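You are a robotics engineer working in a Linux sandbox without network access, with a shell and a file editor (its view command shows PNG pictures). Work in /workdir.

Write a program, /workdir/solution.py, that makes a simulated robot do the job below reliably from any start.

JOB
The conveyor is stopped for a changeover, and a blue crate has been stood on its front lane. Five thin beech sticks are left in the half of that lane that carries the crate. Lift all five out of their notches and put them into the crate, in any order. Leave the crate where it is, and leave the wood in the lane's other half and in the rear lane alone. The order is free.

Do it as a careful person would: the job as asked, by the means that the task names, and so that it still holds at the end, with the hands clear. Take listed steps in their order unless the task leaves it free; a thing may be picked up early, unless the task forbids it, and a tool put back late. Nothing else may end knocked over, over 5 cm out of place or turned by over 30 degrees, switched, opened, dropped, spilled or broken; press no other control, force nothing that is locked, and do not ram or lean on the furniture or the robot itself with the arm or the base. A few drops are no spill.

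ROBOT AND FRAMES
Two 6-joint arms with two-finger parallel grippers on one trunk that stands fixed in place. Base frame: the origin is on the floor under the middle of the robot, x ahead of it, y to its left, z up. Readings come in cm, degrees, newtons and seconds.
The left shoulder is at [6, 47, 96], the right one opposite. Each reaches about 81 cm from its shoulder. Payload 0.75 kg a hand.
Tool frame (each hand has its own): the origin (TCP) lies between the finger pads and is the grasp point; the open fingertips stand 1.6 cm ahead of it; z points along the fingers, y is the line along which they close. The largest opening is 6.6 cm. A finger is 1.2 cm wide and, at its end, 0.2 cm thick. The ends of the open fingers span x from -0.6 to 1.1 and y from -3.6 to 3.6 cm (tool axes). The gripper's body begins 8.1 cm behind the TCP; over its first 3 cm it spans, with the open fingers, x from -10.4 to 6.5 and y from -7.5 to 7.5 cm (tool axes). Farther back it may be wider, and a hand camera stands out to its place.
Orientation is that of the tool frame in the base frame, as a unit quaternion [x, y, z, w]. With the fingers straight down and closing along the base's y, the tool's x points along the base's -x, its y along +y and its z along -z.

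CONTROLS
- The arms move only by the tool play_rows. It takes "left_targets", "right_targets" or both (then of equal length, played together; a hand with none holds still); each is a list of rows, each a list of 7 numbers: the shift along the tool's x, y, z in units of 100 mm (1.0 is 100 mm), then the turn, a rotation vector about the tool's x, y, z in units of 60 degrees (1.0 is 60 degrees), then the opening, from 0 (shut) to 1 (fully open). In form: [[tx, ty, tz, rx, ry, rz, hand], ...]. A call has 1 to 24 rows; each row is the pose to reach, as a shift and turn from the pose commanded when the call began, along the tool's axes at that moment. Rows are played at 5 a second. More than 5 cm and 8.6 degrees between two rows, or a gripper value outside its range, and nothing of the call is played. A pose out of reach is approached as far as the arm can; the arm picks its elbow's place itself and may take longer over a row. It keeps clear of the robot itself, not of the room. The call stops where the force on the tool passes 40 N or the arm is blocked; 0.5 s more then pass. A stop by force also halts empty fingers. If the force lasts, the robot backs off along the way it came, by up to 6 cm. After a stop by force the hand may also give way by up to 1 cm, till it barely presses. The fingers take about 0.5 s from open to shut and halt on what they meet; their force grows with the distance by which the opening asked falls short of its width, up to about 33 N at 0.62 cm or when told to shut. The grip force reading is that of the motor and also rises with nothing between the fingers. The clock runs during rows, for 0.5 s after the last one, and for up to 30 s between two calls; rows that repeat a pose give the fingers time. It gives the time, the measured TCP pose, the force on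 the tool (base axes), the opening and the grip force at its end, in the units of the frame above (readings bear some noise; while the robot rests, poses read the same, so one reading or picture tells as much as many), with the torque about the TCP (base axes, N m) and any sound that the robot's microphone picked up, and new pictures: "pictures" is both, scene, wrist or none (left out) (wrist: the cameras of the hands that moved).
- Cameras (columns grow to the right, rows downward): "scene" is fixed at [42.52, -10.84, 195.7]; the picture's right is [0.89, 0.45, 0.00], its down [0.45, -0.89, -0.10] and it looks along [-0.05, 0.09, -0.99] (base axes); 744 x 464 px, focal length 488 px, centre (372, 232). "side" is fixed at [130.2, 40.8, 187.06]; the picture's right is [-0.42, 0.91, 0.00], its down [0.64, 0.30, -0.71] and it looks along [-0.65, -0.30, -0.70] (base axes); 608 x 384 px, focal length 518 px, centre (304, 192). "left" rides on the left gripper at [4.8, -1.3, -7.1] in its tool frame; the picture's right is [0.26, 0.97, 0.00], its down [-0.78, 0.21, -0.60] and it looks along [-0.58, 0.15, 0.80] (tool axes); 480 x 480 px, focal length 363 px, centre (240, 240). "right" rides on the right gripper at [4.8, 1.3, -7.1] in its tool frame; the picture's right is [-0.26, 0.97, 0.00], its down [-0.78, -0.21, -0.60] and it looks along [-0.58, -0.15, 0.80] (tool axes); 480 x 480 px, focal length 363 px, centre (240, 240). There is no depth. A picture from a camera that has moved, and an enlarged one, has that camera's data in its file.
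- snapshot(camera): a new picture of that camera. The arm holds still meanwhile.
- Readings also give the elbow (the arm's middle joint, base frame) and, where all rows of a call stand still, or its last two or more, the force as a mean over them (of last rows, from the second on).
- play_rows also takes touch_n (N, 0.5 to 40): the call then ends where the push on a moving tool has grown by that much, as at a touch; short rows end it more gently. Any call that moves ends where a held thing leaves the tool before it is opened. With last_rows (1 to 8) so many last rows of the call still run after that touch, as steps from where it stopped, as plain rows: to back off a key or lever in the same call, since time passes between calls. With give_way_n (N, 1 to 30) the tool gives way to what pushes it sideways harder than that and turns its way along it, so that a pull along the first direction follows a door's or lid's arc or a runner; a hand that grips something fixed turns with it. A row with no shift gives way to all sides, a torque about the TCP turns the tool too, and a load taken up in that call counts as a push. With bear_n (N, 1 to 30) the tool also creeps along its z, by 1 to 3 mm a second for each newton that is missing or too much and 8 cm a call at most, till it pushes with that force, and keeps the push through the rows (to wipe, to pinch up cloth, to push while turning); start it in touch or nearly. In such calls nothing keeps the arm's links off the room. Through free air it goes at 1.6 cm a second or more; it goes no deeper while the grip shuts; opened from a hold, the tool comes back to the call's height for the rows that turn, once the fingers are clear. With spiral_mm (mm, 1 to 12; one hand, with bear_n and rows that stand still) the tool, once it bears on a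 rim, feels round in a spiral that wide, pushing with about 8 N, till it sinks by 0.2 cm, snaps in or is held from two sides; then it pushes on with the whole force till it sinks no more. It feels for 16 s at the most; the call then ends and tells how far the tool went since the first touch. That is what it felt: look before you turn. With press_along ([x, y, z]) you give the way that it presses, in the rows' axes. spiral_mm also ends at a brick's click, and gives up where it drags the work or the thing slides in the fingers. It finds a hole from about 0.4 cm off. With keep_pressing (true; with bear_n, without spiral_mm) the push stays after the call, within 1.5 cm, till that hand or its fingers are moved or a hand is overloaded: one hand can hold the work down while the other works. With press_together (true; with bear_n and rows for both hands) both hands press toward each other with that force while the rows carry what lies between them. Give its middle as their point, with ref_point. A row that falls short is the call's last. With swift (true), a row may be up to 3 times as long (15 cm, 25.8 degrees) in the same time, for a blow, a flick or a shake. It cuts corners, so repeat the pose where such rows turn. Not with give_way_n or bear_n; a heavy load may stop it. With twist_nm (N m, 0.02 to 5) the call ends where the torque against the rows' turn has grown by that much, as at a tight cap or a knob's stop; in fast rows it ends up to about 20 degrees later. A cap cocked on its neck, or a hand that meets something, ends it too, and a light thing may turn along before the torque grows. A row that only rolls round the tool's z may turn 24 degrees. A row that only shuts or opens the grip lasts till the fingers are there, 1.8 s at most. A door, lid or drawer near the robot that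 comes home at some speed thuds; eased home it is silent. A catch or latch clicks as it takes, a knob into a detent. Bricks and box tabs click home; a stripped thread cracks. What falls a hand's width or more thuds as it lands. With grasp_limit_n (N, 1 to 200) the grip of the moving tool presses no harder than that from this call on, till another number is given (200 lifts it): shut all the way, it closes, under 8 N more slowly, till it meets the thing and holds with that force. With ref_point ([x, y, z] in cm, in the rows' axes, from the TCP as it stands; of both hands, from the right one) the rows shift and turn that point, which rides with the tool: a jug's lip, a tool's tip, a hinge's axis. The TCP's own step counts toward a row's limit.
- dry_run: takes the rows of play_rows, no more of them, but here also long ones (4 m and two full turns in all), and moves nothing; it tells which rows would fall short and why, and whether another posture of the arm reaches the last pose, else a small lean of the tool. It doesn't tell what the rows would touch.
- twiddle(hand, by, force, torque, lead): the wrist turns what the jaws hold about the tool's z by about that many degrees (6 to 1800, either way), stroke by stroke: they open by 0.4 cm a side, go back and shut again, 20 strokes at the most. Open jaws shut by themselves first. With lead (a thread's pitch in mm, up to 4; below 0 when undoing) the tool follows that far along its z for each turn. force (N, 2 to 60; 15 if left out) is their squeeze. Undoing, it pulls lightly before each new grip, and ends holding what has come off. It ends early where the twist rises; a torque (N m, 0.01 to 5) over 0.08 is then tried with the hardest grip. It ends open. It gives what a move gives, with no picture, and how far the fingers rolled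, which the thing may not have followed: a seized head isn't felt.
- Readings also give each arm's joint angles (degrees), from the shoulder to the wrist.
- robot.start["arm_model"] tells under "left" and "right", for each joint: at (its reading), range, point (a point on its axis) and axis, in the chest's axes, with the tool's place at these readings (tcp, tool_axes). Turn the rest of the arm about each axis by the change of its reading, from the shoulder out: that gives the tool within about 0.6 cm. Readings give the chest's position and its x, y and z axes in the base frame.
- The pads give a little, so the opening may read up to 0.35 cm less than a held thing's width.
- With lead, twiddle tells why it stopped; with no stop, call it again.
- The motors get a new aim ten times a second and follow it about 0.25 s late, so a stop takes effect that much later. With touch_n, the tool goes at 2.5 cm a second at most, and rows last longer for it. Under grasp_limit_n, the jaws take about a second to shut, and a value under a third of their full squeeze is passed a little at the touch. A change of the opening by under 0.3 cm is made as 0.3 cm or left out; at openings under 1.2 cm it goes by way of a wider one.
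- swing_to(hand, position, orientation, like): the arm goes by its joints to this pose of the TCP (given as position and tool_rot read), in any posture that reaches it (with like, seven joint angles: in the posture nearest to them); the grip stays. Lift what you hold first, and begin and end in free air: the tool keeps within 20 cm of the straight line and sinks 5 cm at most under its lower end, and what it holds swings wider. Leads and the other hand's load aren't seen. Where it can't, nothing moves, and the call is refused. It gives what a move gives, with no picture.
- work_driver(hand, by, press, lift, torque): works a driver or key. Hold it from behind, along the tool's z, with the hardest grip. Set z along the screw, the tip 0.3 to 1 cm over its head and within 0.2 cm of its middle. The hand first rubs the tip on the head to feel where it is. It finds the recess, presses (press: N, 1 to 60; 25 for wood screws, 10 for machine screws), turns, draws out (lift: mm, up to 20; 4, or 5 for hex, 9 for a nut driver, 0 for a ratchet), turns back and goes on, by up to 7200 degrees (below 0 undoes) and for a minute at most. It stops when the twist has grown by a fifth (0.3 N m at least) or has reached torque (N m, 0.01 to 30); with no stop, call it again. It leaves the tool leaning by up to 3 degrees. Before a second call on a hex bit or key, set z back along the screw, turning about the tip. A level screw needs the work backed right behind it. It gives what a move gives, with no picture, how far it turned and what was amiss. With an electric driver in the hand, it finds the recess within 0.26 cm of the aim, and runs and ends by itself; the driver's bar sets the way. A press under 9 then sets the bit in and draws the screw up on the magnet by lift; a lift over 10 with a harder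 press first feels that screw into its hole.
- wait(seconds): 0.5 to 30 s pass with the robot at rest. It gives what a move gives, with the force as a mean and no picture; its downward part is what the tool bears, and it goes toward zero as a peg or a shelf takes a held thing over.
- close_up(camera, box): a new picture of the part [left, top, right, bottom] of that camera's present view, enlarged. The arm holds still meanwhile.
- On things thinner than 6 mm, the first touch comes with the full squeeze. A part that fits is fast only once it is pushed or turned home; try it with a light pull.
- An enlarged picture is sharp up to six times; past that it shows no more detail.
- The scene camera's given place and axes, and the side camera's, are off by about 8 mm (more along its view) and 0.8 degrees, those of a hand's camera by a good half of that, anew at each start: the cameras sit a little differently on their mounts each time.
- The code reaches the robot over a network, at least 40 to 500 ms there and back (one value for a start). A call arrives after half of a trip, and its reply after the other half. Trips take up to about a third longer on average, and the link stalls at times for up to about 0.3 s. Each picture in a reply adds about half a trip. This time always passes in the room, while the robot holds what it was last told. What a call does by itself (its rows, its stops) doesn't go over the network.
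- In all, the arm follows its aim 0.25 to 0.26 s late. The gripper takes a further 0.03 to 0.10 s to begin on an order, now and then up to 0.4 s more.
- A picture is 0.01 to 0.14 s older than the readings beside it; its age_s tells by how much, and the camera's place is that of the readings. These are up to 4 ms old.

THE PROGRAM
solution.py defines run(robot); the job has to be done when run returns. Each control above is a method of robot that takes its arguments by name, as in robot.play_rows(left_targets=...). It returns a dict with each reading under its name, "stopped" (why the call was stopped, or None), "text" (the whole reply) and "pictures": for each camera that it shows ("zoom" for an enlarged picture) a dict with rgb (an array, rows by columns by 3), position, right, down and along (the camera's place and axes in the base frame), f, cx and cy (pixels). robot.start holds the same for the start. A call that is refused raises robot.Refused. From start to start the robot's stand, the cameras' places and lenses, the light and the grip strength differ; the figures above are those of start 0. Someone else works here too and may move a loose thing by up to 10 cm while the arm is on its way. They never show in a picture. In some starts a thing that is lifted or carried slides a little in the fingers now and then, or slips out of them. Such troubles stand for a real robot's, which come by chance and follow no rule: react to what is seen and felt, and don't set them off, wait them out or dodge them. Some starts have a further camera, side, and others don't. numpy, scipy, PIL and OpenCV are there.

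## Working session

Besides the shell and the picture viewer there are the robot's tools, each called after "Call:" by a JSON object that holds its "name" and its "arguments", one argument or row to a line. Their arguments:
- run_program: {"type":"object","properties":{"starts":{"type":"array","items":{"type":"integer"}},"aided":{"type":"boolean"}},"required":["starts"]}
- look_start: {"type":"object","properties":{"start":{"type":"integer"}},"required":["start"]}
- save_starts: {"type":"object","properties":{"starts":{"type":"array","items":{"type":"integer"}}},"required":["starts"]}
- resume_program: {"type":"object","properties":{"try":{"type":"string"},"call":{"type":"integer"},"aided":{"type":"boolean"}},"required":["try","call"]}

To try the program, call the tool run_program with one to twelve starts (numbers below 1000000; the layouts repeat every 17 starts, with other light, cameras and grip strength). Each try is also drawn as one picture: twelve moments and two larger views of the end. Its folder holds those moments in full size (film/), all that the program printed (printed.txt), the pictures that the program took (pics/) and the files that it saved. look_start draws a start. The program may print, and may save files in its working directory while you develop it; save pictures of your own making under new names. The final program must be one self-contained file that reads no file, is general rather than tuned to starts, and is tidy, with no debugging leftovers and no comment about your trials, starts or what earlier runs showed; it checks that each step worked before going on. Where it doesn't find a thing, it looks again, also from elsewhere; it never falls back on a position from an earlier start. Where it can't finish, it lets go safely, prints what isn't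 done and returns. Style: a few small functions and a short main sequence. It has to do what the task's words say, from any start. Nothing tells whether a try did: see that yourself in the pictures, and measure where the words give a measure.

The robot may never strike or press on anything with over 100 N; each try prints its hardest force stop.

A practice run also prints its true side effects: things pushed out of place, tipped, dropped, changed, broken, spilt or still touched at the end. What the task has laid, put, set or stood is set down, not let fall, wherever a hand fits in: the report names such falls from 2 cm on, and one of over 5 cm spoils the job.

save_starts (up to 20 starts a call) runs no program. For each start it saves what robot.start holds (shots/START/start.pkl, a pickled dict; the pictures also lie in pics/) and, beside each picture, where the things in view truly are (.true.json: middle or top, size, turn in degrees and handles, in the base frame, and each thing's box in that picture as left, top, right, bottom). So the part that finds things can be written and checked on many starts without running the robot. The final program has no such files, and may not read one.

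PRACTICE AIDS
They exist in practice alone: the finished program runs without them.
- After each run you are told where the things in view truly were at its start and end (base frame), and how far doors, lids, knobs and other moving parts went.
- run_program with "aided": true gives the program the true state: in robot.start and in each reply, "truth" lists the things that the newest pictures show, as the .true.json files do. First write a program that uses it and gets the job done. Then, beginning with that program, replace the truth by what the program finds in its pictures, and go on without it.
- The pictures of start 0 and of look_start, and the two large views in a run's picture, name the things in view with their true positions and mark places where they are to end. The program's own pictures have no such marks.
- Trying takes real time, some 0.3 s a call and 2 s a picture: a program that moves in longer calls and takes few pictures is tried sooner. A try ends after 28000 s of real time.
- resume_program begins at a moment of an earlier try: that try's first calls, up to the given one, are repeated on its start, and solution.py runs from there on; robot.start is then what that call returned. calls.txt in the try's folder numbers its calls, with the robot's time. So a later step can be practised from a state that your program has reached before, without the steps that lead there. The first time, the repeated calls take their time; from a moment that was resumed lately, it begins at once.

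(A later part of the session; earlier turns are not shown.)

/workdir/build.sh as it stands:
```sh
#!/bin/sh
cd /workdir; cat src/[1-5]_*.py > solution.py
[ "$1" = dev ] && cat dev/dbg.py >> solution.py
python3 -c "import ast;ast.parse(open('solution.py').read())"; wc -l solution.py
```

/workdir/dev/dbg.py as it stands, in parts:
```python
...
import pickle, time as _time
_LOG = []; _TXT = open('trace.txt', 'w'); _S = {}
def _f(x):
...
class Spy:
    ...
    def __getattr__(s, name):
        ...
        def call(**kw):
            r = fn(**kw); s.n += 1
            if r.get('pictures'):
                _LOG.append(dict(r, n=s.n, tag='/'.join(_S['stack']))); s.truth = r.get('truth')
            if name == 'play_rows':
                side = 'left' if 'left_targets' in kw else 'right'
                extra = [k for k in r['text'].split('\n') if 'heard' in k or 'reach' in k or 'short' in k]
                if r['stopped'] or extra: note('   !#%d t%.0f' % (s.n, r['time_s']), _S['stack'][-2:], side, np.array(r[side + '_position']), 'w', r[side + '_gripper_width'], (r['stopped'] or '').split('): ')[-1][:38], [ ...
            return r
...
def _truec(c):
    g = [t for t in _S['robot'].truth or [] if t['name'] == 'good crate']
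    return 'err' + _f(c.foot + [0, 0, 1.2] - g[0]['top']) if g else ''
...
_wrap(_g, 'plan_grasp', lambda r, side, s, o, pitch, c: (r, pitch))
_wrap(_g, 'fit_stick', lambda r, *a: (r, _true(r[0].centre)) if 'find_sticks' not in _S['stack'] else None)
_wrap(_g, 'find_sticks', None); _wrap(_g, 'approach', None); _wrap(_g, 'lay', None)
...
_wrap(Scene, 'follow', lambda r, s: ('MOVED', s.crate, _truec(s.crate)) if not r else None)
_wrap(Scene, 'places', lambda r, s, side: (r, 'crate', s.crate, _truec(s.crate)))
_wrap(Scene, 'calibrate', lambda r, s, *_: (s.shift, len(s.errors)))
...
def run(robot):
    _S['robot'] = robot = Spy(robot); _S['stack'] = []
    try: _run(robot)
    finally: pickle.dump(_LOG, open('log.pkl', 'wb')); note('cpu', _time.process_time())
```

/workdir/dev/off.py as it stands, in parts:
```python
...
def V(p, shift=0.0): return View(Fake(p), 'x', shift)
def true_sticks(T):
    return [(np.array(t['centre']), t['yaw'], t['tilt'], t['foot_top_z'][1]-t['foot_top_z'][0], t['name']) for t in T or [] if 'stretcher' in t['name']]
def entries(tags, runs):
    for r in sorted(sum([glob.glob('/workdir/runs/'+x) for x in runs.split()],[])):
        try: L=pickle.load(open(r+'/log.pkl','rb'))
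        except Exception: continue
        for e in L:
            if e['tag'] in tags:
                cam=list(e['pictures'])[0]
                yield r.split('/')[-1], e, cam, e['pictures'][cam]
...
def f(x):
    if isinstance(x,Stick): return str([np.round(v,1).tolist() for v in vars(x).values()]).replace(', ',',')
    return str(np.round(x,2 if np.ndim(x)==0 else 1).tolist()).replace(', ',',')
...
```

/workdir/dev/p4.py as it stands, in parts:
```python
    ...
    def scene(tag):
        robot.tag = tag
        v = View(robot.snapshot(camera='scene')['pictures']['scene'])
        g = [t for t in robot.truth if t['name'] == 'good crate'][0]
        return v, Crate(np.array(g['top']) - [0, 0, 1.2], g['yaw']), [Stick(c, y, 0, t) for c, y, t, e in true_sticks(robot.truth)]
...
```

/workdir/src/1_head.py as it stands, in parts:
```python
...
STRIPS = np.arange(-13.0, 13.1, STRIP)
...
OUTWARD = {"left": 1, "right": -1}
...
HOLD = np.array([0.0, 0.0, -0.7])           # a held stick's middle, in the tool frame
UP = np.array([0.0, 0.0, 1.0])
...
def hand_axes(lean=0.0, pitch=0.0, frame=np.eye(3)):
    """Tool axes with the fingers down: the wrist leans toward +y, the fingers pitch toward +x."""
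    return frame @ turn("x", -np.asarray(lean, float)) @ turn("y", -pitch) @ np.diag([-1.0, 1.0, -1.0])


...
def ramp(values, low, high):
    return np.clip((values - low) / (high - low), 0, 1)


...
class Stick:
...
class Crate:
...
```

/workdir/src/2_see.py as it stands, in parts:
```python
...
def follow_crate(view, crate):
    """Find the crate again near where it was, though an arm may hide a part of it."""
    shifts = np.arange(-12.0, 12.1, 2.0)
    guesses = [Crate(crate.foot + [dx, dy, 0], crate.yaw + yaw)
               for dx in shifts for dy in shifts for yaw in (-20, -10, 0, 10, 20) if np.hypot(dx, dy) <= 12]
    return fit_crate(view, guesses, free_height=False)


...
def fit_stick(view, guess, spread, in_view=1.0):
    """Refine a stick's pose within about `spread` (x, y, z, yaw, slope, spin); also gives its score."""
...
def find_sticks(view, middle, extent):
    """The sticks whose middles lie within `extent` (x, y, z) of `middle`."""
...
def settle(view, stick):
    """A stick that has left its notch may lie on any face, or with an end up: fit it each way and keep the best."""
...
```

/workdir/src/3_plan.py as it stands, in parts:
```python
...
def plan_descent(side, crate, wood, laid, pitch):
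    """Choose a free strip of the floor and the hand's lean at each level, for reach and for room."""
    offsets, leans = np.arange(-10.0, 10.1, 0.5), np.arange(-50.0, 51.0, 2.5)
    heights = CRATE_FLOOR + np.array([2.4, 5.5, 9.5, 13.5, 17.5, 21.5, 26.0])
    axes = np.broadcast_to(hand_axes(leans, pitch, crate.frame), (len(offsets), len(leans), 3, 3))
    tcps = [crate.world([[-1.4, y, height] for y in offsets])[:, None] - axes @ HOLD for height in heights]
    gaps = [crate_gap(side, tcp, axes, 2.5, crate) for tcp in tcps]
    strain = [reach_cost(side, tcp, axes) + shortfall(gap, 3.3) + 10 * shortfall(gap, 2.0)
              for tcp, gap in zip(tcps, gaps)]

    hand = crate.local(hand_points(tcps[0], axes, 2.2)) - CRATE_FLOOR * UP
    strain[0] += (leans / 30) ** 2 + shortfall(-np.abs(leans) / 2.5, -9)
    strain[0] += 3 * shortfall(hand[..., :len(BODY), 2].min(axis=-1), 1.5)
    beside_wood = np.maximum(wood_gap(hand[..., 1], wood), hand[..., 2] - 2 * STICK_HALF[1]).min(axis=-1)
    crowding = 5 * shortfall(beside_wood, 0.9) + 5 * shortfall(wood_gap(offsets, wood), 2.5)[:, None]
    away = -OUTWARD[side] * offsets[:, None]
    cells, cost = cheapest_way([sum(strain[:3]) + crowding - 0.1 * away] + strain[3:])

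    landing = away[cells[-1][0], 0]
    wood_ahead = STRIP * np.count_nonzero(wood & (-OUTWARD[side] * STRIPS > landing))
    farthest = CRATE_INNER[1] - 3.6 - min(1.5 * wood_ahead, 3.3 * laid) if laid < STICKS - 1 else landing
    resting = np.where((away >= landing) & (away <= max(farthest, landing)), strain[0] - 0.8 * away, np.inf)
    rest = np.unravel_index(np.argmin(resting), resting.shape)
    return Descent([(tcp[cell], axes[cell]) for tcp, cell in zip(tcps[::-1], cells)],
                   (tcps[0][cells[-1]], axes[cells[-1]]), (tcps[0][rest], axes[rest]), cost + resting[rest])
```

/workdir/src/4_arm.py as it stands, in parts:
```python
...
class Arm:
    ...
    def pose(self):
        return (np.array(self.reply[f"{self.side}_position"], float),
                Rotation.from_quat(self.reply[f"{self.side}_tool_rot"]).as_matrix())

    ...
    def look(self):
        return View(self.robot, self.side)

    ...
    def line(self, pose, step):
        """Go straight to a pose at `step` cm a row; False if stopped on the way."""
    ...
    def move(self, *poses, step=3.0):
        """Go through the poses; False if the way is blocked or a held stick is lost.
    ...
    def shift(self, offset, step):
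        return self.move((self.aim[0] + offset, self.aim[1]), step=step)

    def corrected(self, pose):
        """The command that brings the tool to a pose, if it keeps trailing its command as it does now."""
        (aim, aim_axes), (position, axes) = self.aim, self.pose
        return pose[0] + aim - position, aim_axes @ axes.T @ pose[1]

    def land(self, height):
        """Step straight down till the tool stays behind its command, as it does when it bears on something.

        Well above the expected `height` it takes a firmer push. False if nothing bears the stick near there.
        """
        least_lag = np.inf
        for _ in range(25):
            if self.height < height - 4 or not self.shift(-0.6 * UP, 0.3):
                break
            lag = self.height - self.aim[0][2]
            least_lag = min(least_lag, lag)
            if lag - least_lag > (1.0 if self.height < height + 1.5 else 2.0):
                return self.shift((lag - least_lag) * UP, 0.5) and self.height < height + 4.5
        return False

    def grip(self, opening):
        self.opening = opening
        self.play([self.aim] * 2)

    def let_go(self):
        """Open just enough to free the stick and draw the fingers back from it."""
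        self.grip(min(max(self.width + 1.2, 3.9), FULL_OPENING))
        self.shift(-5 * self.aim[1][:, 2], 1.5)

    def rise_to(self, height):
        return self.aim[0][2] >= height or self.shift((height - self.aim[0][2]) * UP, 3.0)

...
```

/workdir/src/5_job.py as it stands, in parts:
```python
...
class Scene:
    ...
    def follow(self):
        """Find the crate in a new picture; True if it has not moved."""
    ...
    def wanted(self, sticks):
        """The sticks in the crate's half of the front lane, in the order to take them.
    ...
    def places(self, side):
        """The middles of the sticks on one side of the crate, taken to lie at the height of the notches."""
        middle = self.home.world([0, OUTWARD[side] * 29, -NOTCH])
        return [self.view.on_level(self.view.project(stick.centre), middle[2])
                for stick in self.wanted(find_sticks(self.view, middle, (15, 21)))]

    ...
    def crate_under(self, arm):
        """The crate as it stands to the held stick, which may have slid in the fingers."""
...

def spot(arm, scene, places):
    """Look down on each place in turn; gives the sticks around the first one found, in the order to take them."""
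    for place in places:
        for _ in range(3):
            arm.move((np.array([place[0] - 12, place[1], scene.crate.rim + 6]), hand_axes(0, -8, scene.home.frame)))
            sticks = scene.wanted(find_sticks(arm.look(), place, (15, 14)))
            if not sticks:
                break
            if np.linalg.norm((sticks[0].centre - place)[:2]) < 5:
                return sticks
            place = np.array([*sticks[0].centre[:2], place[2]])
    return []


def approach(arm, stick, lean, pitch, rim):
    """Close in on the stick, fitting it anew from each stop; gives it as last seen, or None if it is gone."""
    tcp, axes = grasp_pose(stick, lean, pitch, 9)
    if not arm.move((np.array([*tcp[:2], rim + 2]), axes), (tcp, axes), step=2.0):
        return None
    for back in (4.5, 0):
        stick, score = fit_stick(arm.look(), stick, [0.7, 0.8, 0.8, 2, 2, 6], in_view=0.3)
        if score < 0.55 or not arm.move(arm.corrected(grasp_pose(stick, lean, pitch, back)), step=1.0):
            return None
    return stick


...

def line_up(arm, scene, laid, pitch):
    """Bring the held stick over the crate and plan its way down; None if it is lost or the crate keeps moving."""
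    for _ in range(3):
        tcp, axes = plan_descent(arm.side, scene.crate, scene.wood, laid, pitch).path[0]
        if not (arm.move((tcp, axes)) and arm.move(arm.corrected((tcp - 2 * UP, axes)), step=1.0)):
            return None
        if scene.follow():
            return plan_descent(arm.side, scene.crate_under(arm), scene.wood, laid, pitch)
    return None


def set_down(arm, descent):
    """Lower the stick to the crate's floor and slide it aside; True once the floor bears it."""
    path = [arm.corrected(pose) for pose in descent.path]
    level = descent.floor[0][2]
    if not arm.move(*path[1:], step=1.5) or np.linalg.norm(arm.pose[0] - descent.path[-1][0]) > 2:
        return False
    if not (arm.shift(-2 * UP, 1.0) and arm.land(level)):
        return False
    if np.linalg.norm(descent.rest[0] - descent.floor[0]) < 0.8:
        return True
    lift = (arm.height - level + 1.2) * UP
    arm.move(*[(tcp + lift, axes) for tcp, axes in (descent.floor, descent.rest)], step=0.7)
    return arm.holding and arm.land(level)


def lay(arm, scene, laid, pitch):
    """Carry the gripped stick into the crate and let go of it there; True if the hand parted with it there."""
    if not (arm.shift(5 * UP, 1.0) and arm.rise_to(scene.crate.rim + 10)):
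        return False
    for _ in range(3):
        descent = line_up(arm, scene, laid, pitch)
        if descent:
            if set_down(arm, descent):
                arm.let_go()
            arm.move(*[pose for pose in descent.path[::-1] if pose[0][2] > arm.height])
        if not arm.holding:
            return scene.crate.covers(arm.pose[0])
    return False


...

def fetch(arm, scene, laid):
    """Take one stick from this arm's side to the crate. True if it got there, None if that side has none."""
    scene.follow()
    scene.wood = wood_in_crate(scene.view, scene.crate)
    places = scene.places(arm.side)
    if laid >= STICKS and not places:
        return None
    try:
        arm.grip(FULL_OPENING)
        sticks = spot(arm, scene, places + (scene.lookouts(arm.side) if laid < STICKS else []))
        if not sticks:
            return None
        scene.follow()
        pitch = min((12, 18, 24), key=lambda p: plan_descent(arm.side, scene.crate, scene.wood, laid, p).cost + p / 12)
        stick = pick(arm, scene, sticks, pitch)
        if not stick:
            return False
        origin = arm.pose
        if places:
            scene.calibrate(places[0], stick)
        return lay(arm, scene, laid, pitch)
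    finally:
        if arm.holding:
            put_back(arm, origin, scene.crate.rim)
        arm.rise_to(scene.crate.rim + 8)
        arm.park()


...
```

View /workdir/v/m.png

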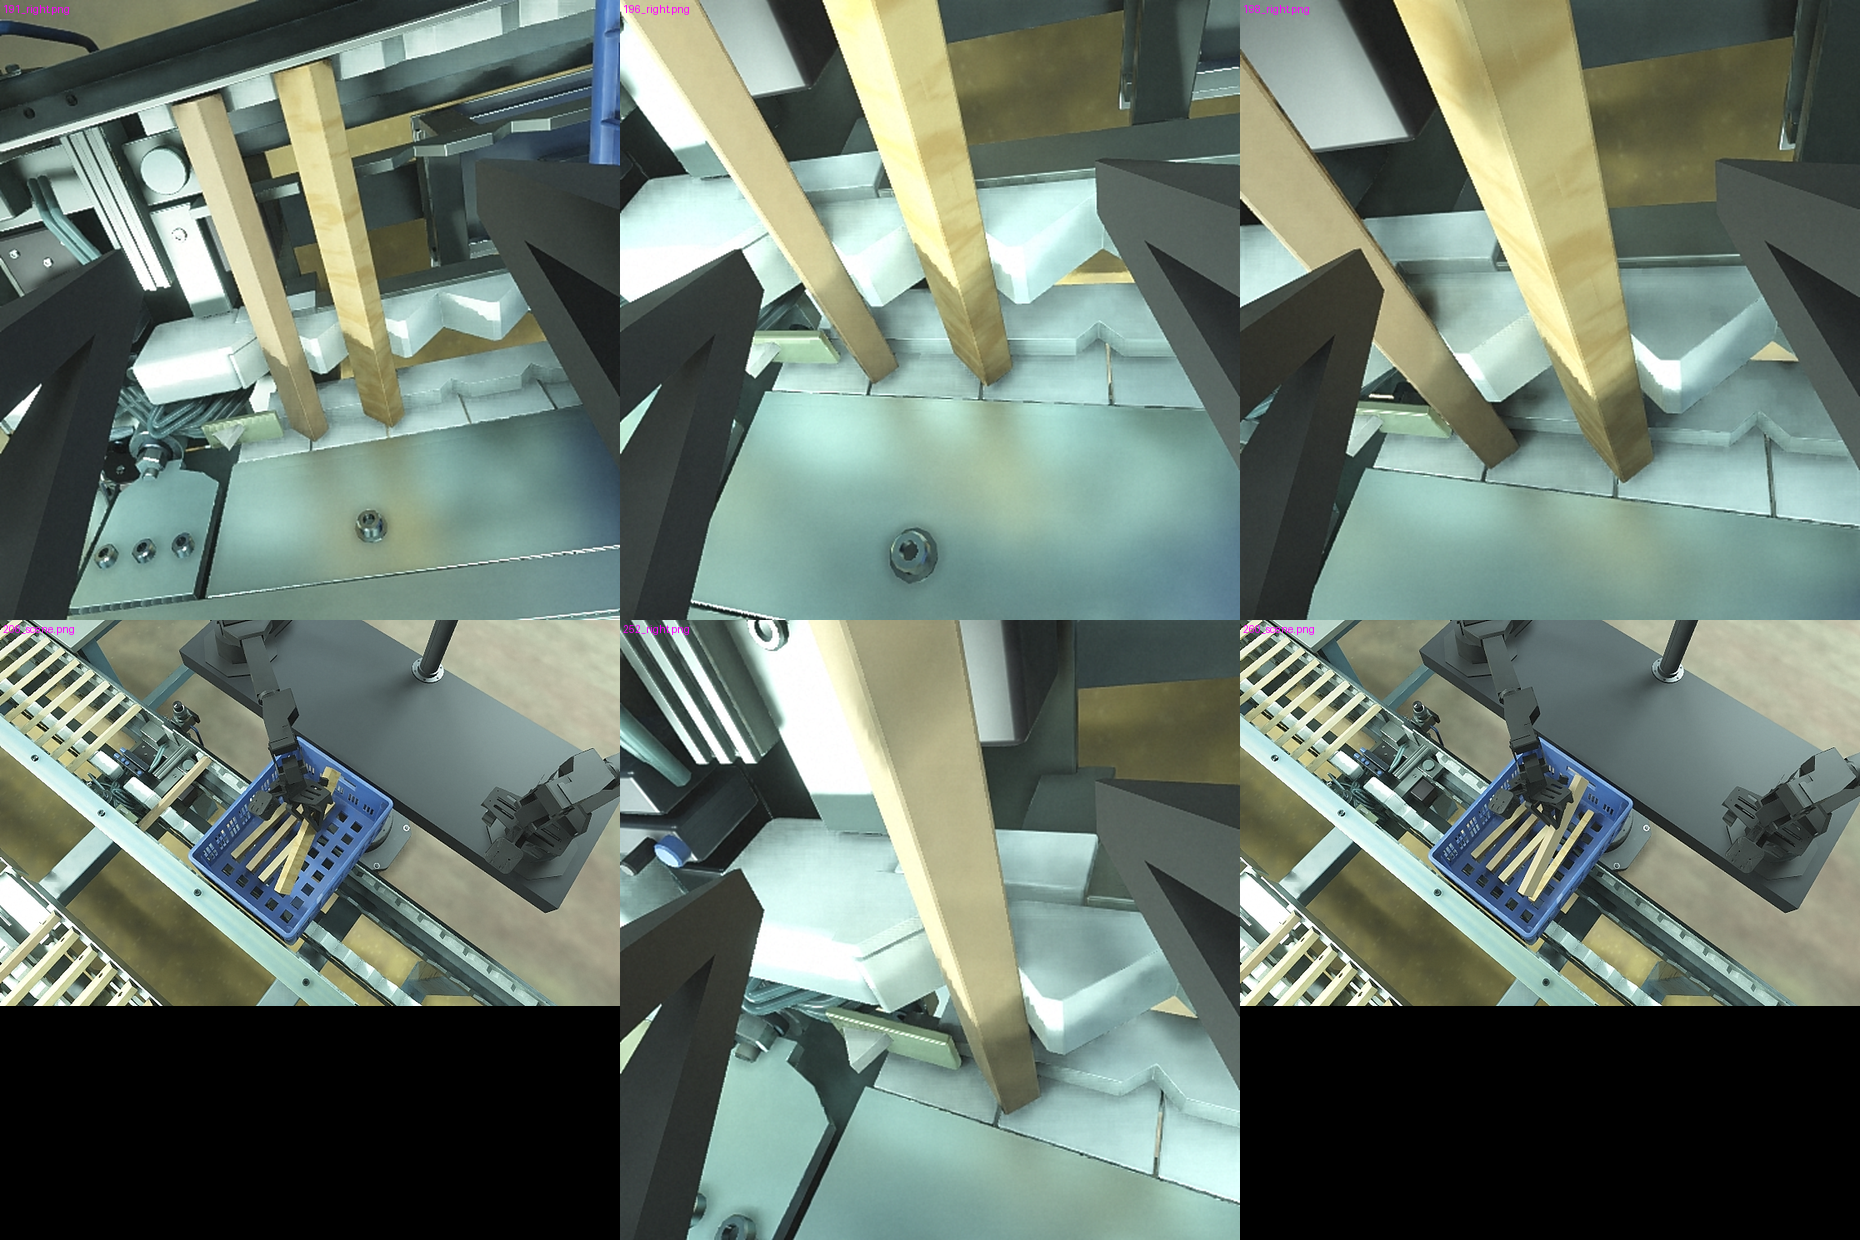

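```bash
cd /workdir && python3 - <<'EOF'
def sub(path, a, b):
    s=open(path).read(); assert s.count(a)==1,(path,a,s.count(a)); open(path,'w').write(s.replace(a,b))
def block(path, start, end, new):
    s=open(path).read(); a=s.index(start); b=s.index(end,a) if end else len(s); open(path,'w').write(s[:a]+new+s[b:])

block('src/4_arm.py','    def land(','    def grip(','''    def land(self, height):
        """Step straight down till the tool stays behind its command, as it does when it bears on something.

        Well above the expected `height` it takes a firmer push. False if nothing bears the stick near there.
        """
        least_lag = np.inf
        for _ in range(25):
            free = self.line((self.aim[0] - 0.6 * UP, self.aim[1]), 0.3)
            if not self.holding or self.height < height - 4:
                break
            lag = self.height - self.aim[0][2]
            least_lag = min(least_lag, lag)
            if lag - least_lag > (1.0 if self.height < height + 1.5 else 2.0):
                return self.shift((lag - least_lag) * UP, 0.5) and self.height < height + 6
            if not free and "held thing" not in self.reply["stopped"]:
                return self.height < height + 6
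        return False

''')
sub('src/3_plan.py','min(1.5 * wood_ahead, 3.3 * laid)','min(wood_ahead, 3.3 * laid)')
sub('src/5_job.py','find_sticks(self.view, middle, (15, 21))','find_sticks(self.view, middle, (15, 21, 0))')
block('src/5_job.py','def spot(','def approach(','''def spot(arm, scene, places):
    """Look down on each place in turn; gives the sticks around the first one found, in the order to take them."""
    for place in places:
        for _ in range(3):
            arm.move((np.array([place[0] - 12, place[1], scene.crate.rim + 6]), hand_axes(0, -8, scene.home.frame)))
            view = arm.look()
            sticks = scene.wanted(find_sticks(view, place, (15, 14, 2.5)))
            if not sticks:
                break
            sticks[0] = settle(view, sticks[0])
            if np.linalg.norm((sticks[0].centre - place)[:2]) < 5:
                return sticks
            place = np.array([*sticks[0].centre[:2], place[2]])
    return []


''')
block('src/5_job.py','def line_up(','def fetch(','''def line_up(arm, scene, laid, pitch):
    """Bring the held stick over the crate and plan its way down; None if it is lost or the crate keeps moving."""
    for _ in range(3):
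        tcp, axes = plan_descent(arm.side, scene.crate, scene.wood, laid, pitch).path[0]
        if not (arm.move((tcp + 2 * UP, axes)) and arm.shift(-4 * UP, 1.0)):
            return None
        if scene.follow():
            return plan_descent(arm.side, scene.crate_under(arm), scene.wood, laid, pitch)
    return None


def set_down(arm, descent):
    """Lower the stick to the crate's floor and slide it aside; True once it is borne there.

    If it comes to stand on other wood, it feels for the floor on either side.
    """
    path = [arm.corrected(pose) for pose in descent.path]
    level = descent.floor[0][2]
    if not arm.move(*path[1:], step=1.5) or np.linalg.norm(arm.pose[0] - descent.path[-1][0]) > 2.5:
        return False
    borne = arm.shift(-2 * UP, 1.0) and arm.land(level)
    if borne and np.linalg.norm(descent.rest[0] - descent.floor[0]) > 0.8:
        lift = (arm.height - level + 1.2) * UP
        arm.move(*[(tcp + lift, axes) for tcp, axes in (descent.floor, descent.rest)], step=0.7)
        borne = arm.land(level)
    for sidestep in OUTWARD[arm.side] * np.array([[0, 2, 0], [0, -4, 0]]):
        if borne and arm.height > level + 3:
            borne = arm.shift(2.5 * UP, 1.0) and arm.shift(sidestep, 1.0) and arm.land(level)
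    return borne and arm.height < level + 5


def lay(arm, scene, laid, pitch):
    """Carry the gripped stick into the crate and let go of it there; True if it was set down."""
    if not (arm.shift(5 * UP, 1.0) and arm.rise_to(scene.crate.rim + 10)):
        return False
    for _ in range(3):
        descent = line_up(arm, scene, laid, pitch) if arm.holding else None
        if descent:
            borne = set_down(arm, descent)
            if borne:
                arm.let_go()
            arm.move(*[pose for pose in descent.path[::-1] if pose[0][2] > arm.height])
            if borne:
                return True
    return False


def put_back(arm, pose, rim):
    """Set the held stick down where it was taken."""
    tcp, axes = pose
    arm.rise_to(rim + 10)
    arm.move((np.array([*tcp[:2], rim + 10]), axes), (tcp + 8 * UP, axes), step=2.0)
    arm.move(arm.corrected((tcp + 5 * UP, axes)), step=1.0)
    arm.land(tcp[2] + 1)
    arm.let_go()


''')
sub('dev/dbg.py',"                extra = [k","                _MOVES.append((s.n, '/'.join(_S['stack']), side, r[side + '_position'], r[side + '_tool_rot'], r[side + '_force'], r[side + '_gripper_width'], r['time_s']))\n                extra = [k")
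sub('dev/dbg.py',"_LOG = [];","_LOG = []; _MOVES = [];")
sub('dev/dbg.py',"finally: pickle.dump(_LOG, open('log.pkl', 'wb'));","finally: pickle.dump(_LOG, open('log.pkl', 'wb')); pickle.dump(_MOVES, open('moves.pkl', 'wb'));")
sub('dev/dbg.py',"if 'find_sticks' not in _S['stack'] else None)","if not {'find_sticks', 'settle'} & set(_S['stack']) else None)\n_wrap(_g, 'settle', None)\ndef _runs(w): return [[float(STRIPS[s[0].start]), float(STRIPS[s[0].stop - 1])] for s in ndimage.find_objects(ndimage.label(w)[0])]")
sub('dev/dbg.py',"(r, 'crate', s.crate, _truec(s.crate)))","(r, 'crate', s.crate, _truec(s.crate), 'wood', _runs(s.wood)))")
EOF
./build.sh dev
```

```text
814 solution.py
```

Call:
{"name": "run_program", "arguments": {
  "starts": [3,20,4,5],
  "aided": true
}}

```text
start 3: the program ran to its end; ended at 367 s after 258 calls; force stops 0; side effects: none; picture: runs/012_start3/film.png
truly, at the start (base frame, cm): thin beech stretcher middle [49.5, 25.1, 72.5], turned 0.0 degrees; good crate top [42.0, 1.5, 75.0], turned 0.0 degrees; thin beech stretcher middle [49.6, 31.8, 72.5], turned 0.0 degrees; thin beech stretcher middle [49.5, 38.5, 72.5], turned 0.0 degrees; stained beech stretcher middle [49.4, -28.9, 72.5], turned 0.0 degrees; thin beech stretcher middle [49.6, -35.6, 72.5], turned 0.0 degrees; blue crate middle [42.0, 1.5, 82.3], turned 0.0 degrees
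truly, at the end (base frame, cm): thin beech stretcher middle [39.7, -1.0, 76.6], turned -1.0 degrees; good crate top [41.9, 1.6, 75.0], turned 0.0 degrees; thin beech stretcher middle [40.4, -5.8, 76.6], turned -2.0 degrees; thin beech stretcher middle [40.3, -8.5, 76.6], turned -1.0 degrees; stained beech stretcher middle [39.7, 8.6, 76.6], turned 1.0 degrees; thin beech stretcher middle [39.9, 6.0, 76.6], turned 3.0 degrees; pressure knob middle [27.5, -55.7, 70.5], turned to 1440.0 degrees (shut 0.0, open 1440.0)
truly, parts that move: pressure knob turns from 0 (shut) to 1440 (open) degrees: 1440 at the start, 1440 to 1440 on the way, 1440 at the end; walking beam slides from 0 (shut) to 67 (open) mm: 0 at the start, 0 to 0 on the way, 0 at the end; beam lift slides from 0 (shut) to 61 (open) mm: -0 at the start, -0 to -0 on the way, -0 at the end
All five sticks are in the crate.

start 20: the program ran to its end; ended at 473 s after 258 calls; force stops 0; side effects: none; picture: runs/012_start20/film.png
truly, at the start (base frame, cm): thin beech stretcher middle [49.5, 25.1, 72.5], turned 0.0 degrees; good crate top [42.0, 1.5, 75.0], turned 0.0 degrees; thin beech stretcher middle [49.6, 31.8, 72.5], turned 0.0 degrees; thin beech stretcher middle [49.5, 38.5, 72.5], turned 0.0 degrees; stained beech stretcher middle [49.4, -28.9, 72.5], turned 0.0 degrees; thin beech stretcher middle [49.6, -35.6, 72.5], turned 0.0 degrees; blue crate middle [42.0, 1.5, 82.3], turned 0.0 degrees
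truly, at the end (base frame, cm): thin beech stretcher middle [39.5, -0.9, 76.6], turned -2.0 degrees; good crate top [41.8, 1.5, 75.0], turned 0.0 degrees; thin beech stretcher middle [39.3, -5.1, 76.6], turned -2.0 degrees; thin beech stretcher middle [39.6, -8.0, 76.6], turned -4.0 degrees; stained beech stretcher middle [39.5, 9.6, 76.6], turned 3.0 degrees; thin beech stretcher middle [39.9, 5.0, 76.6], turned 1.0 degrees; pressure knob middle [27.5, -55.7, 70.5], turned to 1440.0 degrees (shut 0.0, open 1440.0)
truly, parts that move: pressure knob turns from 0 (shut) to 1440 (open) degrees: 1440 at the start, 1440 to 1440 on the way, 1440 at the end; walking beam slides from 0 (shut) to 67 (open) mm: 0 at the start, 0 to 0 on the way, 0 at the end; beam lift slides from 0 (shut) to 61 (open) mm: -0 at the start, -0 to -0 on the way, -0 at the end
All five sticks are in the crate.

start 4: the program ran to its end; ended at 444 s after 258 calls; force stops 0; side effects: none; picture: runs/012_start4/film.png
truly, at the start (base frame, cm): thin beech stretcher middle [54.5, 20.1, 72.5], turned 0.0 degrees; good crate top [47.0, -3.5, 75.0], turned 0.0 degrees; thin beech stretcher middle [54.6, 26.8, 72.5], turned 0.0 degrees; thin beech stretcher middle [54.4, 33.6, 72.5], turned 0.0 degrees; stained beech stretcher middle [54.4, -33.8, 72.5], turned 0.0 degrees; thin beech stretcher middle [54.6, -40.6, 72.5], turned 0.0 degrees; blue crate middle [47.0, -3.5, 82.3], turned 0.0 degrees
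truly, at the end (base frame, cm): thin beech stretcher middle [45.5, -6.3, 76.6], turned 5.0 degrees; good crate top [46.7, -3.2, 75.0], turned 0.0 degrees; thin beech stretcher middle [45.3, -9.6, 76.6], turned 0.0 degrees; thin beech stretcher middle [45.2, -13.1, 76.6], turned -1.0 degrees; stained beech stretcher middle [45.0, 3.5, 76.6], turned 1.0 degrees; thin beech stretcher middle [46.1, -1.4, 76.6], turned 0.0 degrees
truly, parts that move: walking beam slides from 0 (shut) to 67 (open) mm: 0 at the start, 0 to 0 on the way, 0 at the end; beam lift slides from 0 (shut) to 61 (open) mm: -0 at the start, -0 to -0 on the way, -0 at the end; pressure knob turns from 0 (shut) to 1440 (open) degrees: 1440 at the start, 1440 to 1440 on the way, 1440 at the end
All five sticks are in the crate.

start 5: the program ran to its end; ended at 340 s after 257 calls; force stops 0; side effects: none; picture: runs/012_start5/film.png
truly, at the start (base frame, cm): thin beech stretcher middle [54.5, 25.1, 72.5], turned 0.0 degrees; good crate top [47.0, 1.5, 75.0], turned 0.0 degrees; thin beech stretcher middle [54.6, 31.8, 72.5], turned 0.0 degrees; thin beech stretcher middle [54.4, 38.6, 72.5], turned 0.0 degrees; stained beech stretcher middle [54.4, -28.8, 72.5], turned 0.0 degrees; thin beech stretcher middle [54.6, -35.6, 72.5], turned 0.0 degrees; blue crate middle [47.0, 1.5, 82.3], turned 0.0 degrees
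truly, at the end (base frame, cm): thin beech stretcher middle [45.4, -2.9, 76.6], turned 0.0 degrees; good crate top [46.7, 1.1, 75.0], turned 0.0 degrees; thin beech stretcher middle [45.5, -6.2, 75.9], turned 0.0 degrees; thin beech stretcher middle [44.8, -9.9, 75.9], turned -2.0 degrees; stained beech stretcher middle [44.9, 7.9, 76.6], turned -2.0 degrees; thin beech stretcher middle [45.3, 2.9, 76.6], turned -1.0 degrees; pressure knob middle [32.5, -55.7, 70.5], turned to 1440.0 degrees (shut 0.0, open 1440.0)
truly, parts that move: pressure knob turns from 0 (shut) to 1440 (open) degrees: 1440 at the start, 1440 to 1440 on the way, 1440 at the end; walking beam slides from 0 (shut) to 67 (open) mm: 0 at the start, 0 to 0 on the way, 0 at the end; beam lift slides from 0 (shut) to 61 (open) mm: -0 at the start, -0 to -0 on the way, -0 at the end
All five sticks are in the crate.
```

```bash
cd /workdir && cat > dev/sum.sh <<'EOF'
#!/bin/sh
# compact trace
for d in "$@"; do echo "== $d"; grep -E '!#|fetch|crate_under|land|set_down False|MOVED|put_back|pick False|cpu|spot . \[\]$' $d/trace.txt | cut -c1-170; done
EOF
chmod +x dev/sum.sh; for s in 3 20 4 5; do echo == $s; grep -E 'places|crate_under|land|line_up|^    #[0-9]* fit_stick' runs/012_start$s/trace.txt | sed 's/places.*crate \[\[/crate [[/' | cut -c1-150; done
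```

```text
== 3
 #4 crate [[41.2,1.0,72.0],-0.2] err[-0.8,-0.5,-1.8] wood []
    #21 fit_stick [[[41.5,2.2,99.0],-1.6,-7.2,80.6] 0.56] err[1.1,1.4,0.7] y-1 t74 e5.6
   #21 crate_under [-0.3,-0.4,0.0] err[0.8,1.0,0.5]
  #21 line_up D[[41.5,-1.2,77.3] -3.8 -3.94] w 1.82
 #54 crate [[42.5,2.9,74.3],-0.3] err[0.5,1.4,0.5] wood [[-5.5 -3.25]]
    #71 fit_stick [[[41.8,5.0,98.7],-2.7,-7.4,87.4] 0.36] err[1.0,1.3,1.0] y-2 t81 e3.5
   #71 crate_under [-0.3,0.0,0.0] err[0.9,1.4,0.6]
  #71 line_up D[[41.7,2.8,77.3] -3.39 -3.73] w 1.82
 #105 crate [[42.6,2.9,74.4],-0.3] err[0.7,1.3,0.6] wood [[-9.5 -7.5] [-5.0 -3.0]]
    #122 fit_stick [[[42.3,5.6,98.8],-3.0,-4.2,87.9] 0.4] err[1.2,1.2,0.5] y-2 t82 e4.0
   #122 crate_under [-0.7,0.0,0.0] err[0.2,1.2,0.6]
  #122 line_up D[[40.8,3.3,77.3] -2.42 -3.44] w 1.82
 #156 crate [[42.7,2.9,74.4],-0.3] err[0.8,1.2,0.6] wood [[-11.25 -6.5] [-3.75 -1.75]]
 #166 crate [[42.7,2.9,74.4],-0.2] err[0.8,1.2,0.6] wood [[-11.25 -6.5] [-3.5 -1.75]]
    #183 fit_stick [[[43.3,5.5,98.9],-2.0,-0.2,115.5] 0.85] err[1.1,1.3,-0.6] y-2 t121 e4.8
   #183 crate_under [-2.0,-1.7,0.0] err[-1.3,-0.5,0.6]
  #183 line_up D[[39.3,5.4,77.3] 7.46 -3.82] w 1.82
 #216 crate [[42.5,2.9,74.4],-0.2] err[0.6,1.3,0.6] wood [[-11.25 -6.5] [-3.75 -1.75] [4.75 6.75]]
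    #233 fit_stick [[[43.1,6.3,99.9],1.1,-4.7,118.1] 0.41] err[1.2,2.8,0.3] y0 t118 e4.0
   #233 crate_under [-2.2,0.0,0.0] err[-1.7,1.2,0.5]
  #233 line_up D[[38.9,5.0,77.3] 4.96 -0.88] w 1.82
   #247 land True 2.25
 #256 crate [[42.4,2.8,74.3],-0.2] err[0.5,1.2,0.5] wood [[-11.25 -6.5] [-3.75 -1.75] [3.25 8.0]]
 #257 crate [[42.4,2.9,74.3],-0.2] err[0.5,1.3,0.5] wood [[-11.25 -6.5] [-3.75 -1.75] [3.25 8.0]]
 #258 crate [[42.4,2.8,74.3],-0.2] err[0.5,1.2,0.5] wood [[-11.25 -6.5] [-3.75 -1.75] [3.25 8.0]]
== 20
 #4 crate [[41.5,-0.2,72.4],-0.3] err[-0.5,-1.7,-1.4] wood []
    #21 fit_stick [[[41.1,0.6,98.4],0.4,-2.1,73.6] 0.2] err[0.9,0.7,0.4] y-1 t72 e6.9
   #21 crate_under [-0.0,0.0,0.0] err[0.1,0.9,-0.1]
  #21 line_up D[[40.8,-1.2,76.6] -3.82 -3.97] w 1.84
 #52 crate [[42.1,2.5,73.7],-0.3] err[0.1,1.0,-0.1] wood [[-5.25 -3.25]]
    #69 fit_stick [[[43.6,3.8,98.4],0.4,-2.8,85.9] 0.27] err[3.1,0.2,0.3] y-3 t80 e3.6
   #69 crate_under [-1.0,0.0,0.0] err[-0.6,0.9,0.0]
  #69 line_up D[[40.2,2.4,76.8] -3.87 -3.76] w 1.84
 #103 crate [[42.3,2.6,73.8],-0.4] err[0.4,0.8,0.0] wood [[-11.0 -8.5] [-3.5 -1.25]]
    #120 fit_stick [[[43.3,6.0,98.9],-2.4,0.4,90.7] 0.29] err[2.9,0.6,1.2] y-2 t86 e4.9
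   #120 crate_under [-1.1,0.0,0.0] err[-0.4,0.7,0.2]
  #120 line_up D[[40.2,4.5,76.9] -1.6 -2.77] w 1.84
 #153 crate [[42.5,2.5,74.0],-0.5] err[0.6,0.7,0.2] wood [[-11.0 -5.5] [-3.75 -1.5]]
 #163 crate [[42.5,2.5,74.0],-0.5] err[0.6,0.7,0.2] wood [[-11.0 -5.5] [-3.75 -1.5]]
    #180 fit_stick [[[42.9,1.8,99.6],-5.6,6.3,96.8] 0.75] err[0.5,-2.3,0.4] y9 t119 e11.3
   #180 crate_under [-2.0,1.3,0.0] err[-1.7,2.1,0.2]
  #180 line_up D[[39.0,7.1,77.0] 9.65 -3.45] w 1.84
 #213 crate [[42.2,2.3,74.0],-0.1] err[0.4,0.7,0.2] wood [[-11.0 -5.5] [-4.0 -1.25] [6.5 8.75]]
    #230 fit_stick [[[42.5,5.1,99.9],-1.1,2.2,108.8] 0.74] err[0.7,0.8,-0.1] y0 t111 e3.8
   #230 crate_under [-2.0,-1.1,0.0] err[-1.9,-0.4,0.2]
  #230 line_up D[[38.7,4.3,77.0] 4.27 -2.43] w 1.84
 #256 crate [[41.9,2.2,74.0],-0.2] err[0.1,0.7,0.2] wood [[-11.0 -5.5] [-3.75 -1.25] [2.25 4.5] [6.75 9.25]]
 #257 crate [[41.9,2.2,74.0],-0.1] err[0.1,0.7,0.2] wood [[-11.0 -5.5] [-3.75 -1.25] [2.25 4.5] [6.75 9.25]]
 #258 crate [[41.9,2.2,74.0],-0.1] err[0.1,0.7,0.2] wood [[-11.0 -5.5] [-3.75 -1.25] [2.25 4.5] [6.75 9.25]]
== 4
 #4 crate [[48.8,-3.6,73.3],-0.2] err[1.8,-0.1,-0.5] wood []
    #21 fit_stick [[[45.8,-3.3,99.0],4.8,-8.9,57.4] 1.07] err[0.2,-0.7,0.2] y5 t59 e8.2
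   #21 crate_under [0.4,0.2,0.0] err[0.7,-0.5,0.0]
  #21 line_up D[[46.6,-5.2,76.8] -9.26 -1.83] w 1.82
 #54 crate [[47.2,-4.1,73.8],-0.3] err[0.4,-0.8,0.0] wood [[-5.0 -2.25]]
    #71 fit_stick [[[46.1,-1.5,99.2],-1.7,1.3,67.0] 0.97] err[0.1,-0.9,0.1] y-1 t66 e4.5
   #71 crate_under [-0.1,0.3,0.0] err[0.2,-0.7,0.1]
  #71 line_up D[[45.9,-3.1,76.9] -9.27 -1.62] w 1.82
 #103 crate [[47.0,-4.1,73.9],-0.4] err[0.3,-1.0,0.1] wood [[-10.75 -8.75] [-4.5 -1.5]]
    #120 fit_stick [[[46.2,-3.3,98.7],-2.8,-4.8,65.8] 1.05] err[0.3,-1.7,1.9] y-1 t66 e3.8
   #120 crate_under [-0.4,2.0,0.0] err[-0.0,0.8,0.3]
  #120 line_up D[[45.6,-0.3,77.0] -6.51 -2.21] w 1.82
   #136 land True 1.75
   #145 land True 1.69
 #154 crate [[47.1,-4.2,74.1],-0.3] err[0.4,-1.1,0.3] wood [[-10.75 -5.0] [-3.5 -0.75]]
 #164 crate [[47.1,-4.2,74.1],-0.2] err[0.4,-1.1,0.3] wood [[-10.75 -5.0] [-3.5 -0.75]]
    #181 fit_stick [[[46.8,-3.5,99.2],1.5,6.8,114.4] 0.53] err[0.2,-0.9,-0.2] y1 t113 e5.4
   #181 crate_under [-1.0,0.1,0.0] err[-0.6,-0.8,0.1]
  #181 line_up D[[44.8,-0.3,76.9] 2.33 -3.9] w 1.7
 #213 crate [[47.0,-4.1,73.9],-0.2] err[0.3,-0.9,0.1] wood [[-10.75 -5.0] [-3.5 -0.5] [4.5 7.25]]
    #230 fit_stick [[[46.1,-4.2,98.8],1.0,2.0,98.4] 0.3] err[-0.1,-0.6,-0.4] y0 t101 e3.7
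   #230 crate_under [-0.3,0.0,0.0] err[0.0,-0.7,0.0]
  #230 line_up D[[45.5,-1.9,76.8] -1.85 2.08] w 1.81
 #256 crate [[47.0,-3.9,73.8],-0.1] err[0.3,-0.7,0.0] wood [[-10.75 -1.5] [1.0 3.25] [5.75 8.25]]
 #257 crate [[47.0,-3.9,73.8],-0.2] err[0.3,-0.7,0.0] wood [[-10.75 -1.5] [0.75 3.25] [5.75 8.25]]
 #258 crate [[47.0,-3.9,73.8],-0.2] err[0.3,-0.7,0.0] wood [[-10.75 -1.5] [0.75 3.25] [5.75 8.25]]
== 5
 #4 crate [[48.7,-0.0,74.2],-0.1] err[1.7,-1.5,0.4] wood []
    #21 fit_stick [[[45.9,0.7,98.4],-0.4,-1.7,66.9] 0.92] err[0.2,0.4,-0.5] y0 t66 e3.8
   #21 crate_under [0.2,-0.6,0.0] err[0.6,-0.2,-0.2]
  #21 line_up D[[46.4,-2.3,76.6] -4.41 -3.62] w 1.69
 #53 crate [[47.4,2.0,73.6],-0.2] err[0.4,0.4,-0.2] wood [[-7.0 -3.5]]
    #70 fit_stick [[[46.2,4.0,98.6],-0.7,-2.1,71.0] 0.93] err[0.2,0.4,-0.1] y0 t70 e3.7
   #70 crate_under [-0.1,-0.5,0.0] err[0.2,-0.2,-0.1]
  #70 line_up D[[45.9,1.3,76.6] -4.33 -3.5] w 1.75
 #102 crate [[47.3,2.0,73.7],-0.2] err[0.4,0.4,-0.1] wood [[-12.75 -9.0] [-6.75 -3.5]]
    #119 fit_stick [[[46.3,3.5,98.2],-1.8,-1.6,69.9] 0.92] err[0.2,0.2,-0.1] y-1 t70 e3.9
   #119 crate_under [-0.4,-0.3,0.0] err[-0.1,-0.0,-0.1]
  #119 line_up D[[45.5,1.5,76.7] -1.04 -1.56] w 1.84
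 #152 crate [[47.2,1.9,73.7],-0.3] err[0.3,0.2,-0.1] wood [[-12.75 -5.75] [-4.0 -1.5]]
 #162 crate [[47.2,1.9,73.7],-0.3] err[0.3,0.2,-0.1] wood [[-12.75 -5.75] [-4.0 -1.5]]
    #179 fit_stick [[[46.8,3.5,99.5],-3.7,2.8,124.4] 0.91] err[-0.0,0.3,-0.5] y-3 t127 e5.2
   #179 crate_under [-1.1,-0.7,0.0] err[-1.0,-0.6,0.1]
  #179 line_up D[[44.7,4.3,76.9] 6.89 -3.42] w 1.84
 #212 crate [[46.9,1.4,73.9],0.1] err[0.2,0.2,0.1] wood [[-12.75 -5.75] [-3.75 -1.25] [4.25 6.75]]
    #229 fit_stick [[[46.3,1.3,99.5],-3.5,3.5,115.5] 0.84] err[-0.3,0.3,-0.5] y-3 t118 e4.8
   #229 crate_under [-0.9,-0.6,0.0] err[-1.0,-0.5,0.2]
  #229 line_up D[[44.5,2.4,77.0] 2.34 0.84] w 1.84
 #255 crate [[46.7,1.3,74.0],0.2] err[-0.0,0.2,0.2] wood [[-12.75 -3.0] [0.75 3.0] [5.5 8.25]]
 #256 crate [[46.7,1.3,74.0],0.2] err[-0.0,0.2,0.2] wood [[-12.75 -3.0] [0.75 3.0] [5.5 8.25]]
 #257 crate [[46.7,1.3,74.0],0.2] err[-0.0,0.2,0.2] wood [[-12.75 -3.0] [0.75 3.0] [5.5 8.25]]
```

```bash
cd /workdir/dev && cat > t_under.py <<'EOF'
from off import *
import re, ast
def cases(runs):
    for r,e,cam,p in entries(('fetch/lay/line_up/follow',),runs):
        if not e.get('truth'): continue
        tr=open('/workdir/runs/'+r+'/trace.txt').read().split('\n')
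        shift=np.zeros(3); side=None
        for l in tr:
            m=re.match(r' *#(\d+) calibrate (\[.*\]) ',l)
            if m and int(m[1])<e['n']: shift=np.array(ast.literal_eval(m[2]))
        side=min(('left','right'),key=lambda s:abs(e[s+'_position'][1])) if 'left_position' in e else None
        if side is None: continue
        g=[t for t in e['truth'] if t['name']=='good crate'][0]
        yield r,e,p,shift,side,g
if __name__=='__main__':
  R=[]
  for r,e,p,shift,side,g in cases(sys.argv[1]):
    v=V(p,shift); ct=np.array(g['top'])-[0,0,1.2]
    crate=follow_crate(v,Crate(ct.copy(),0.))
    tcp=np.array(e[side+'_position']); axes=Rotation.from_quat(e[side+'_tool_rot']).as_matrix(); w=e[side+'_gripper_width']
    t=max(true_sticks(e['truth']),key=lambda t:t[0][2])
    if t[0][2]<90: continue
    c=tcp+axes@HOLD
    want=(ct-t[0])-(crate.foot-c)
    spin=90*(w<2.5)+np.degrees(np.arcsin(axes[1,2]))
    out=[]
    for pivot in (0,-14,14):
        d=Rotation.from_rotvec(axes[:,1]*pivot,degrees=True).apply([1,0,0])
        held=Stick(c,np.degrees(np.arctan2(d[1],d[0])),-np.degrees(np.arcsin(d[2])),spin)
        seen,sc=fit_stick(v,held,[1.5,1,0.7,3,6,8])
        out.append((sc-0.05*(pivot!=0),c-seen.centre,pivot))
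    b=max(out,key=lambda o:o[0]); a=out[0]
    print(r[:3],r[9:],e['n'],side[0],'want',f(want[:2]),'| %.2f'%a[0],f(a[1][:2]),'| %.2f'%b[0],f(b[1][:2]),b[2] or '')
    tr=lambda o:o[1][:2]*[ramp(o[0],.2,.4),ramp(o[0],.5,.8)]
    R.append([want[:2],want[:2]-tr(a),want[:2]-tr(b)])
  R=np.array(R); print('rms',np.sqrt((R**2).mean(0)).round(2).tolist(),'max',np.abs(R).max(0).round(1).tolist())
EOF
python3 t_under.py '011_* 012_*'
```

```text
/workdir/dev/t_under.py:36: RuntimeWarning: Mean of empty slice.
  R=np.array(R); print('rms',np.sqrt((R**2).mean(0)).round(2).tolist(),'max',np.abs(R).max(0).round(1).tolist())
numpy/_core/_methods.py:144: RuntimeWarning: invalid value encountered in scalar divide
  ret = ret.dtype.type(ret / rcount)
Traceback (most recent call last):
  File "/workdir/dev/t_under.py", line 36, in <module>
    R=np.array(R); print('rms',np.sqrt((R**2).mean(0)).round(2).tolist(),'max',np.abs(R).max(0).round(1).tolist())
                                                                               ~~~~~~~~~~~~~^^^
ValueError: zero-size array to reduction operation maximum which has no identity
```

```bash
cd /workdir/dev && python3 - <<'EOF'
import pickle
L=pickle.load(open('../runs/012_start3/log.pkl','rb'))
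print([(e['n'],e['tag']) for e in L[:12]]); print(L[6].keys())
M=pickle.load(open('../runs/012_start3/moves.pkl','rb'))
for m in M[9:50]: print(m[0],m[1][6:],m[3],m[5],m[6])
EOF
```

```text
[(3, ''), (4, 'fetch/follow'), (7, 'fetch/spot'), (8, 'fetch/follow'), (12, 'fetch/pick/approach'), (14, 'fetch/pick/approach'), (21, 'fetch/lay/line_up/follow'), (54, 'fetch/follow'), (57, 'fetch/spot'), (58, 'fetch/follow'), (62, 'fetch/pick/approach'), (64, 'fetch/pick/approach')]
dict_keys(['stopped', 'text', 'taken', 'truth', 'pictures', 'n', 'tag'])
16 pick [50.61, 39.31, 72.84] [-11.9, -1.4, 7.5] 1.82
17 lay [50.49, 39.43, 76.36] [14.6, -0.3, -12.2] 1.82
18 lay [50.67, 39.79, 99.41] [0.0, -0.9, -10.0] 1.82
19 lay/line_up [41.08, -0.05, 102.85] [-16.1, 20.9, -10.9] 1.82
20 lay/line_up [41.34, -0.29, 98.93] [5.7, -8.4, 5.5] 1.82
22 lay/set_down [41.48, -0.55, 96.41] [-14.9, 21.8, -7.3] 1.82
23 lay/set_down [41.57, -1.27, 93.0] [3.9, -3.9, 4.4] 1.82
24 lay/set_down [41.64, -1.23, 89.03] [4.6, -3.5, 5.4] 1.82
25 lay/set_down [41.79, -1.09, 84.83] [1.2, -0.9, 3.0] 1.82
26 lay/set_down [41.72, -1.23, 82.88] [2.1, -1.4, 4.7] 1.82
27 lay/set_down/land [41.74, -1.28, 82.21] [3.7, -2.5, 3.6] 1.82
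28 lay/set_down/land [41.76, -1.32, 81.71] [4.2, -4.2, 5.1] 1.82
29 lay/set_down/land [41.74, -1.31, 81.01] [2.1, -1.2, 4.3] 1.82
30 lay/set_down/land [41.74, -1.32, 80.43] [1.5, -0.3, 4.5] 1.82
31 lay/set_down/land [41.73, -1.32, 79.89] [2.8, -3.2, 3.8] 1.82
32 lay/set_down/land [41.72, -1.32, 79.29] [1.3, 0.1, 4.6] 1.82
33 lay/set_down/land [41.73, -1.29, 78.6] [-0.2, 0.3, 3.9] 1.82
34 lay/set_down/land [41.75, -1.34, 78.1] [5.2, -3.8, 5.1] 1.82
35 lay/set_down/land [41.75, -1.37, 77.6] [1.6, -1.1, 5.7] 1.82
36 lay/set_down/land [41.73, -1.35, 77.11] [1.5, -0.3, 6.4] 1.82
37 lay/set_down/land [41.82, -1.5, 77.1] [2.7, -2.4, 10.9] 1.82
38 lay/set_down/land [41.89, -1.56, 77.13] [-10.5, 15.9, 16.8] 1.82
39 lay/set_down/land [41.86, -1.54, 77.16] [1.2, -0.1, 3.4] 1.82
40 lay/set_down [41.44, -0.91, 77.08] [3.4, -3.9, -4.4] 1.82
41 lay/set_down [41.58, -3.62, 77.46] [11.4, -15.4, -0.6] 1.82
42 lay/set_down/land [41.65, -3.77, 77.47] [12.1, -15.5, 1.9] 1.82
43 lay/set_down/land [41.72, -3.86, 77.5] [5.9, -6.5, 3.1] 1.82
44 lay/set_down/land [41.81, -3.98, 77.53] [-0.6, -0.4, 6.4] 1.82
45 lay/set_down/land [41.74, -3.92, 77.51] [10.2, -12.0, -2.1] 1.82
46 lay [41.58, -3.97, 77.84] [0.3, 0.9, 1.1] 3.86
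47 lay [40.25, -1.88, 80.51] [11.6, -17.7, -7.6] 3.91
48 lay [41.69, -0.93, 84.54] [-13.7, 21.0, 0.5] 3.91
49 lay [41.13, -0.82, 85.87] [-1.6, 1.9, -8.3] 3.91
50 lay [41.3, -1.06, 89.95] [-1.4, 1.5, -7.8] 3.91
51 lay [41.38, -0.72, 94.05] [-1.2, 0.3, -9.1] 3.91
52 lay [41.44, -0.31, 98.52] [-0.8, 0.2, -9.4] 3.91
53  [22.17, 37.26, 108.24] [8.4, -6.2, 6.9] 3.91
55  [22.0, 37.52, 108.2] [5.9, -1.7, 0.3] 6.6
56 spot [37.85, 32.93, 97.51] [-12.5, 4.7, -3.1] 6.6
59 pick [38.1, 32.87, 97.55] [-10.6, 3.3, 0.1] 6.6
60 pick/approach [48.7, 34.57, 93.85] [2.4, -0.9, 7.4] 6.6
```

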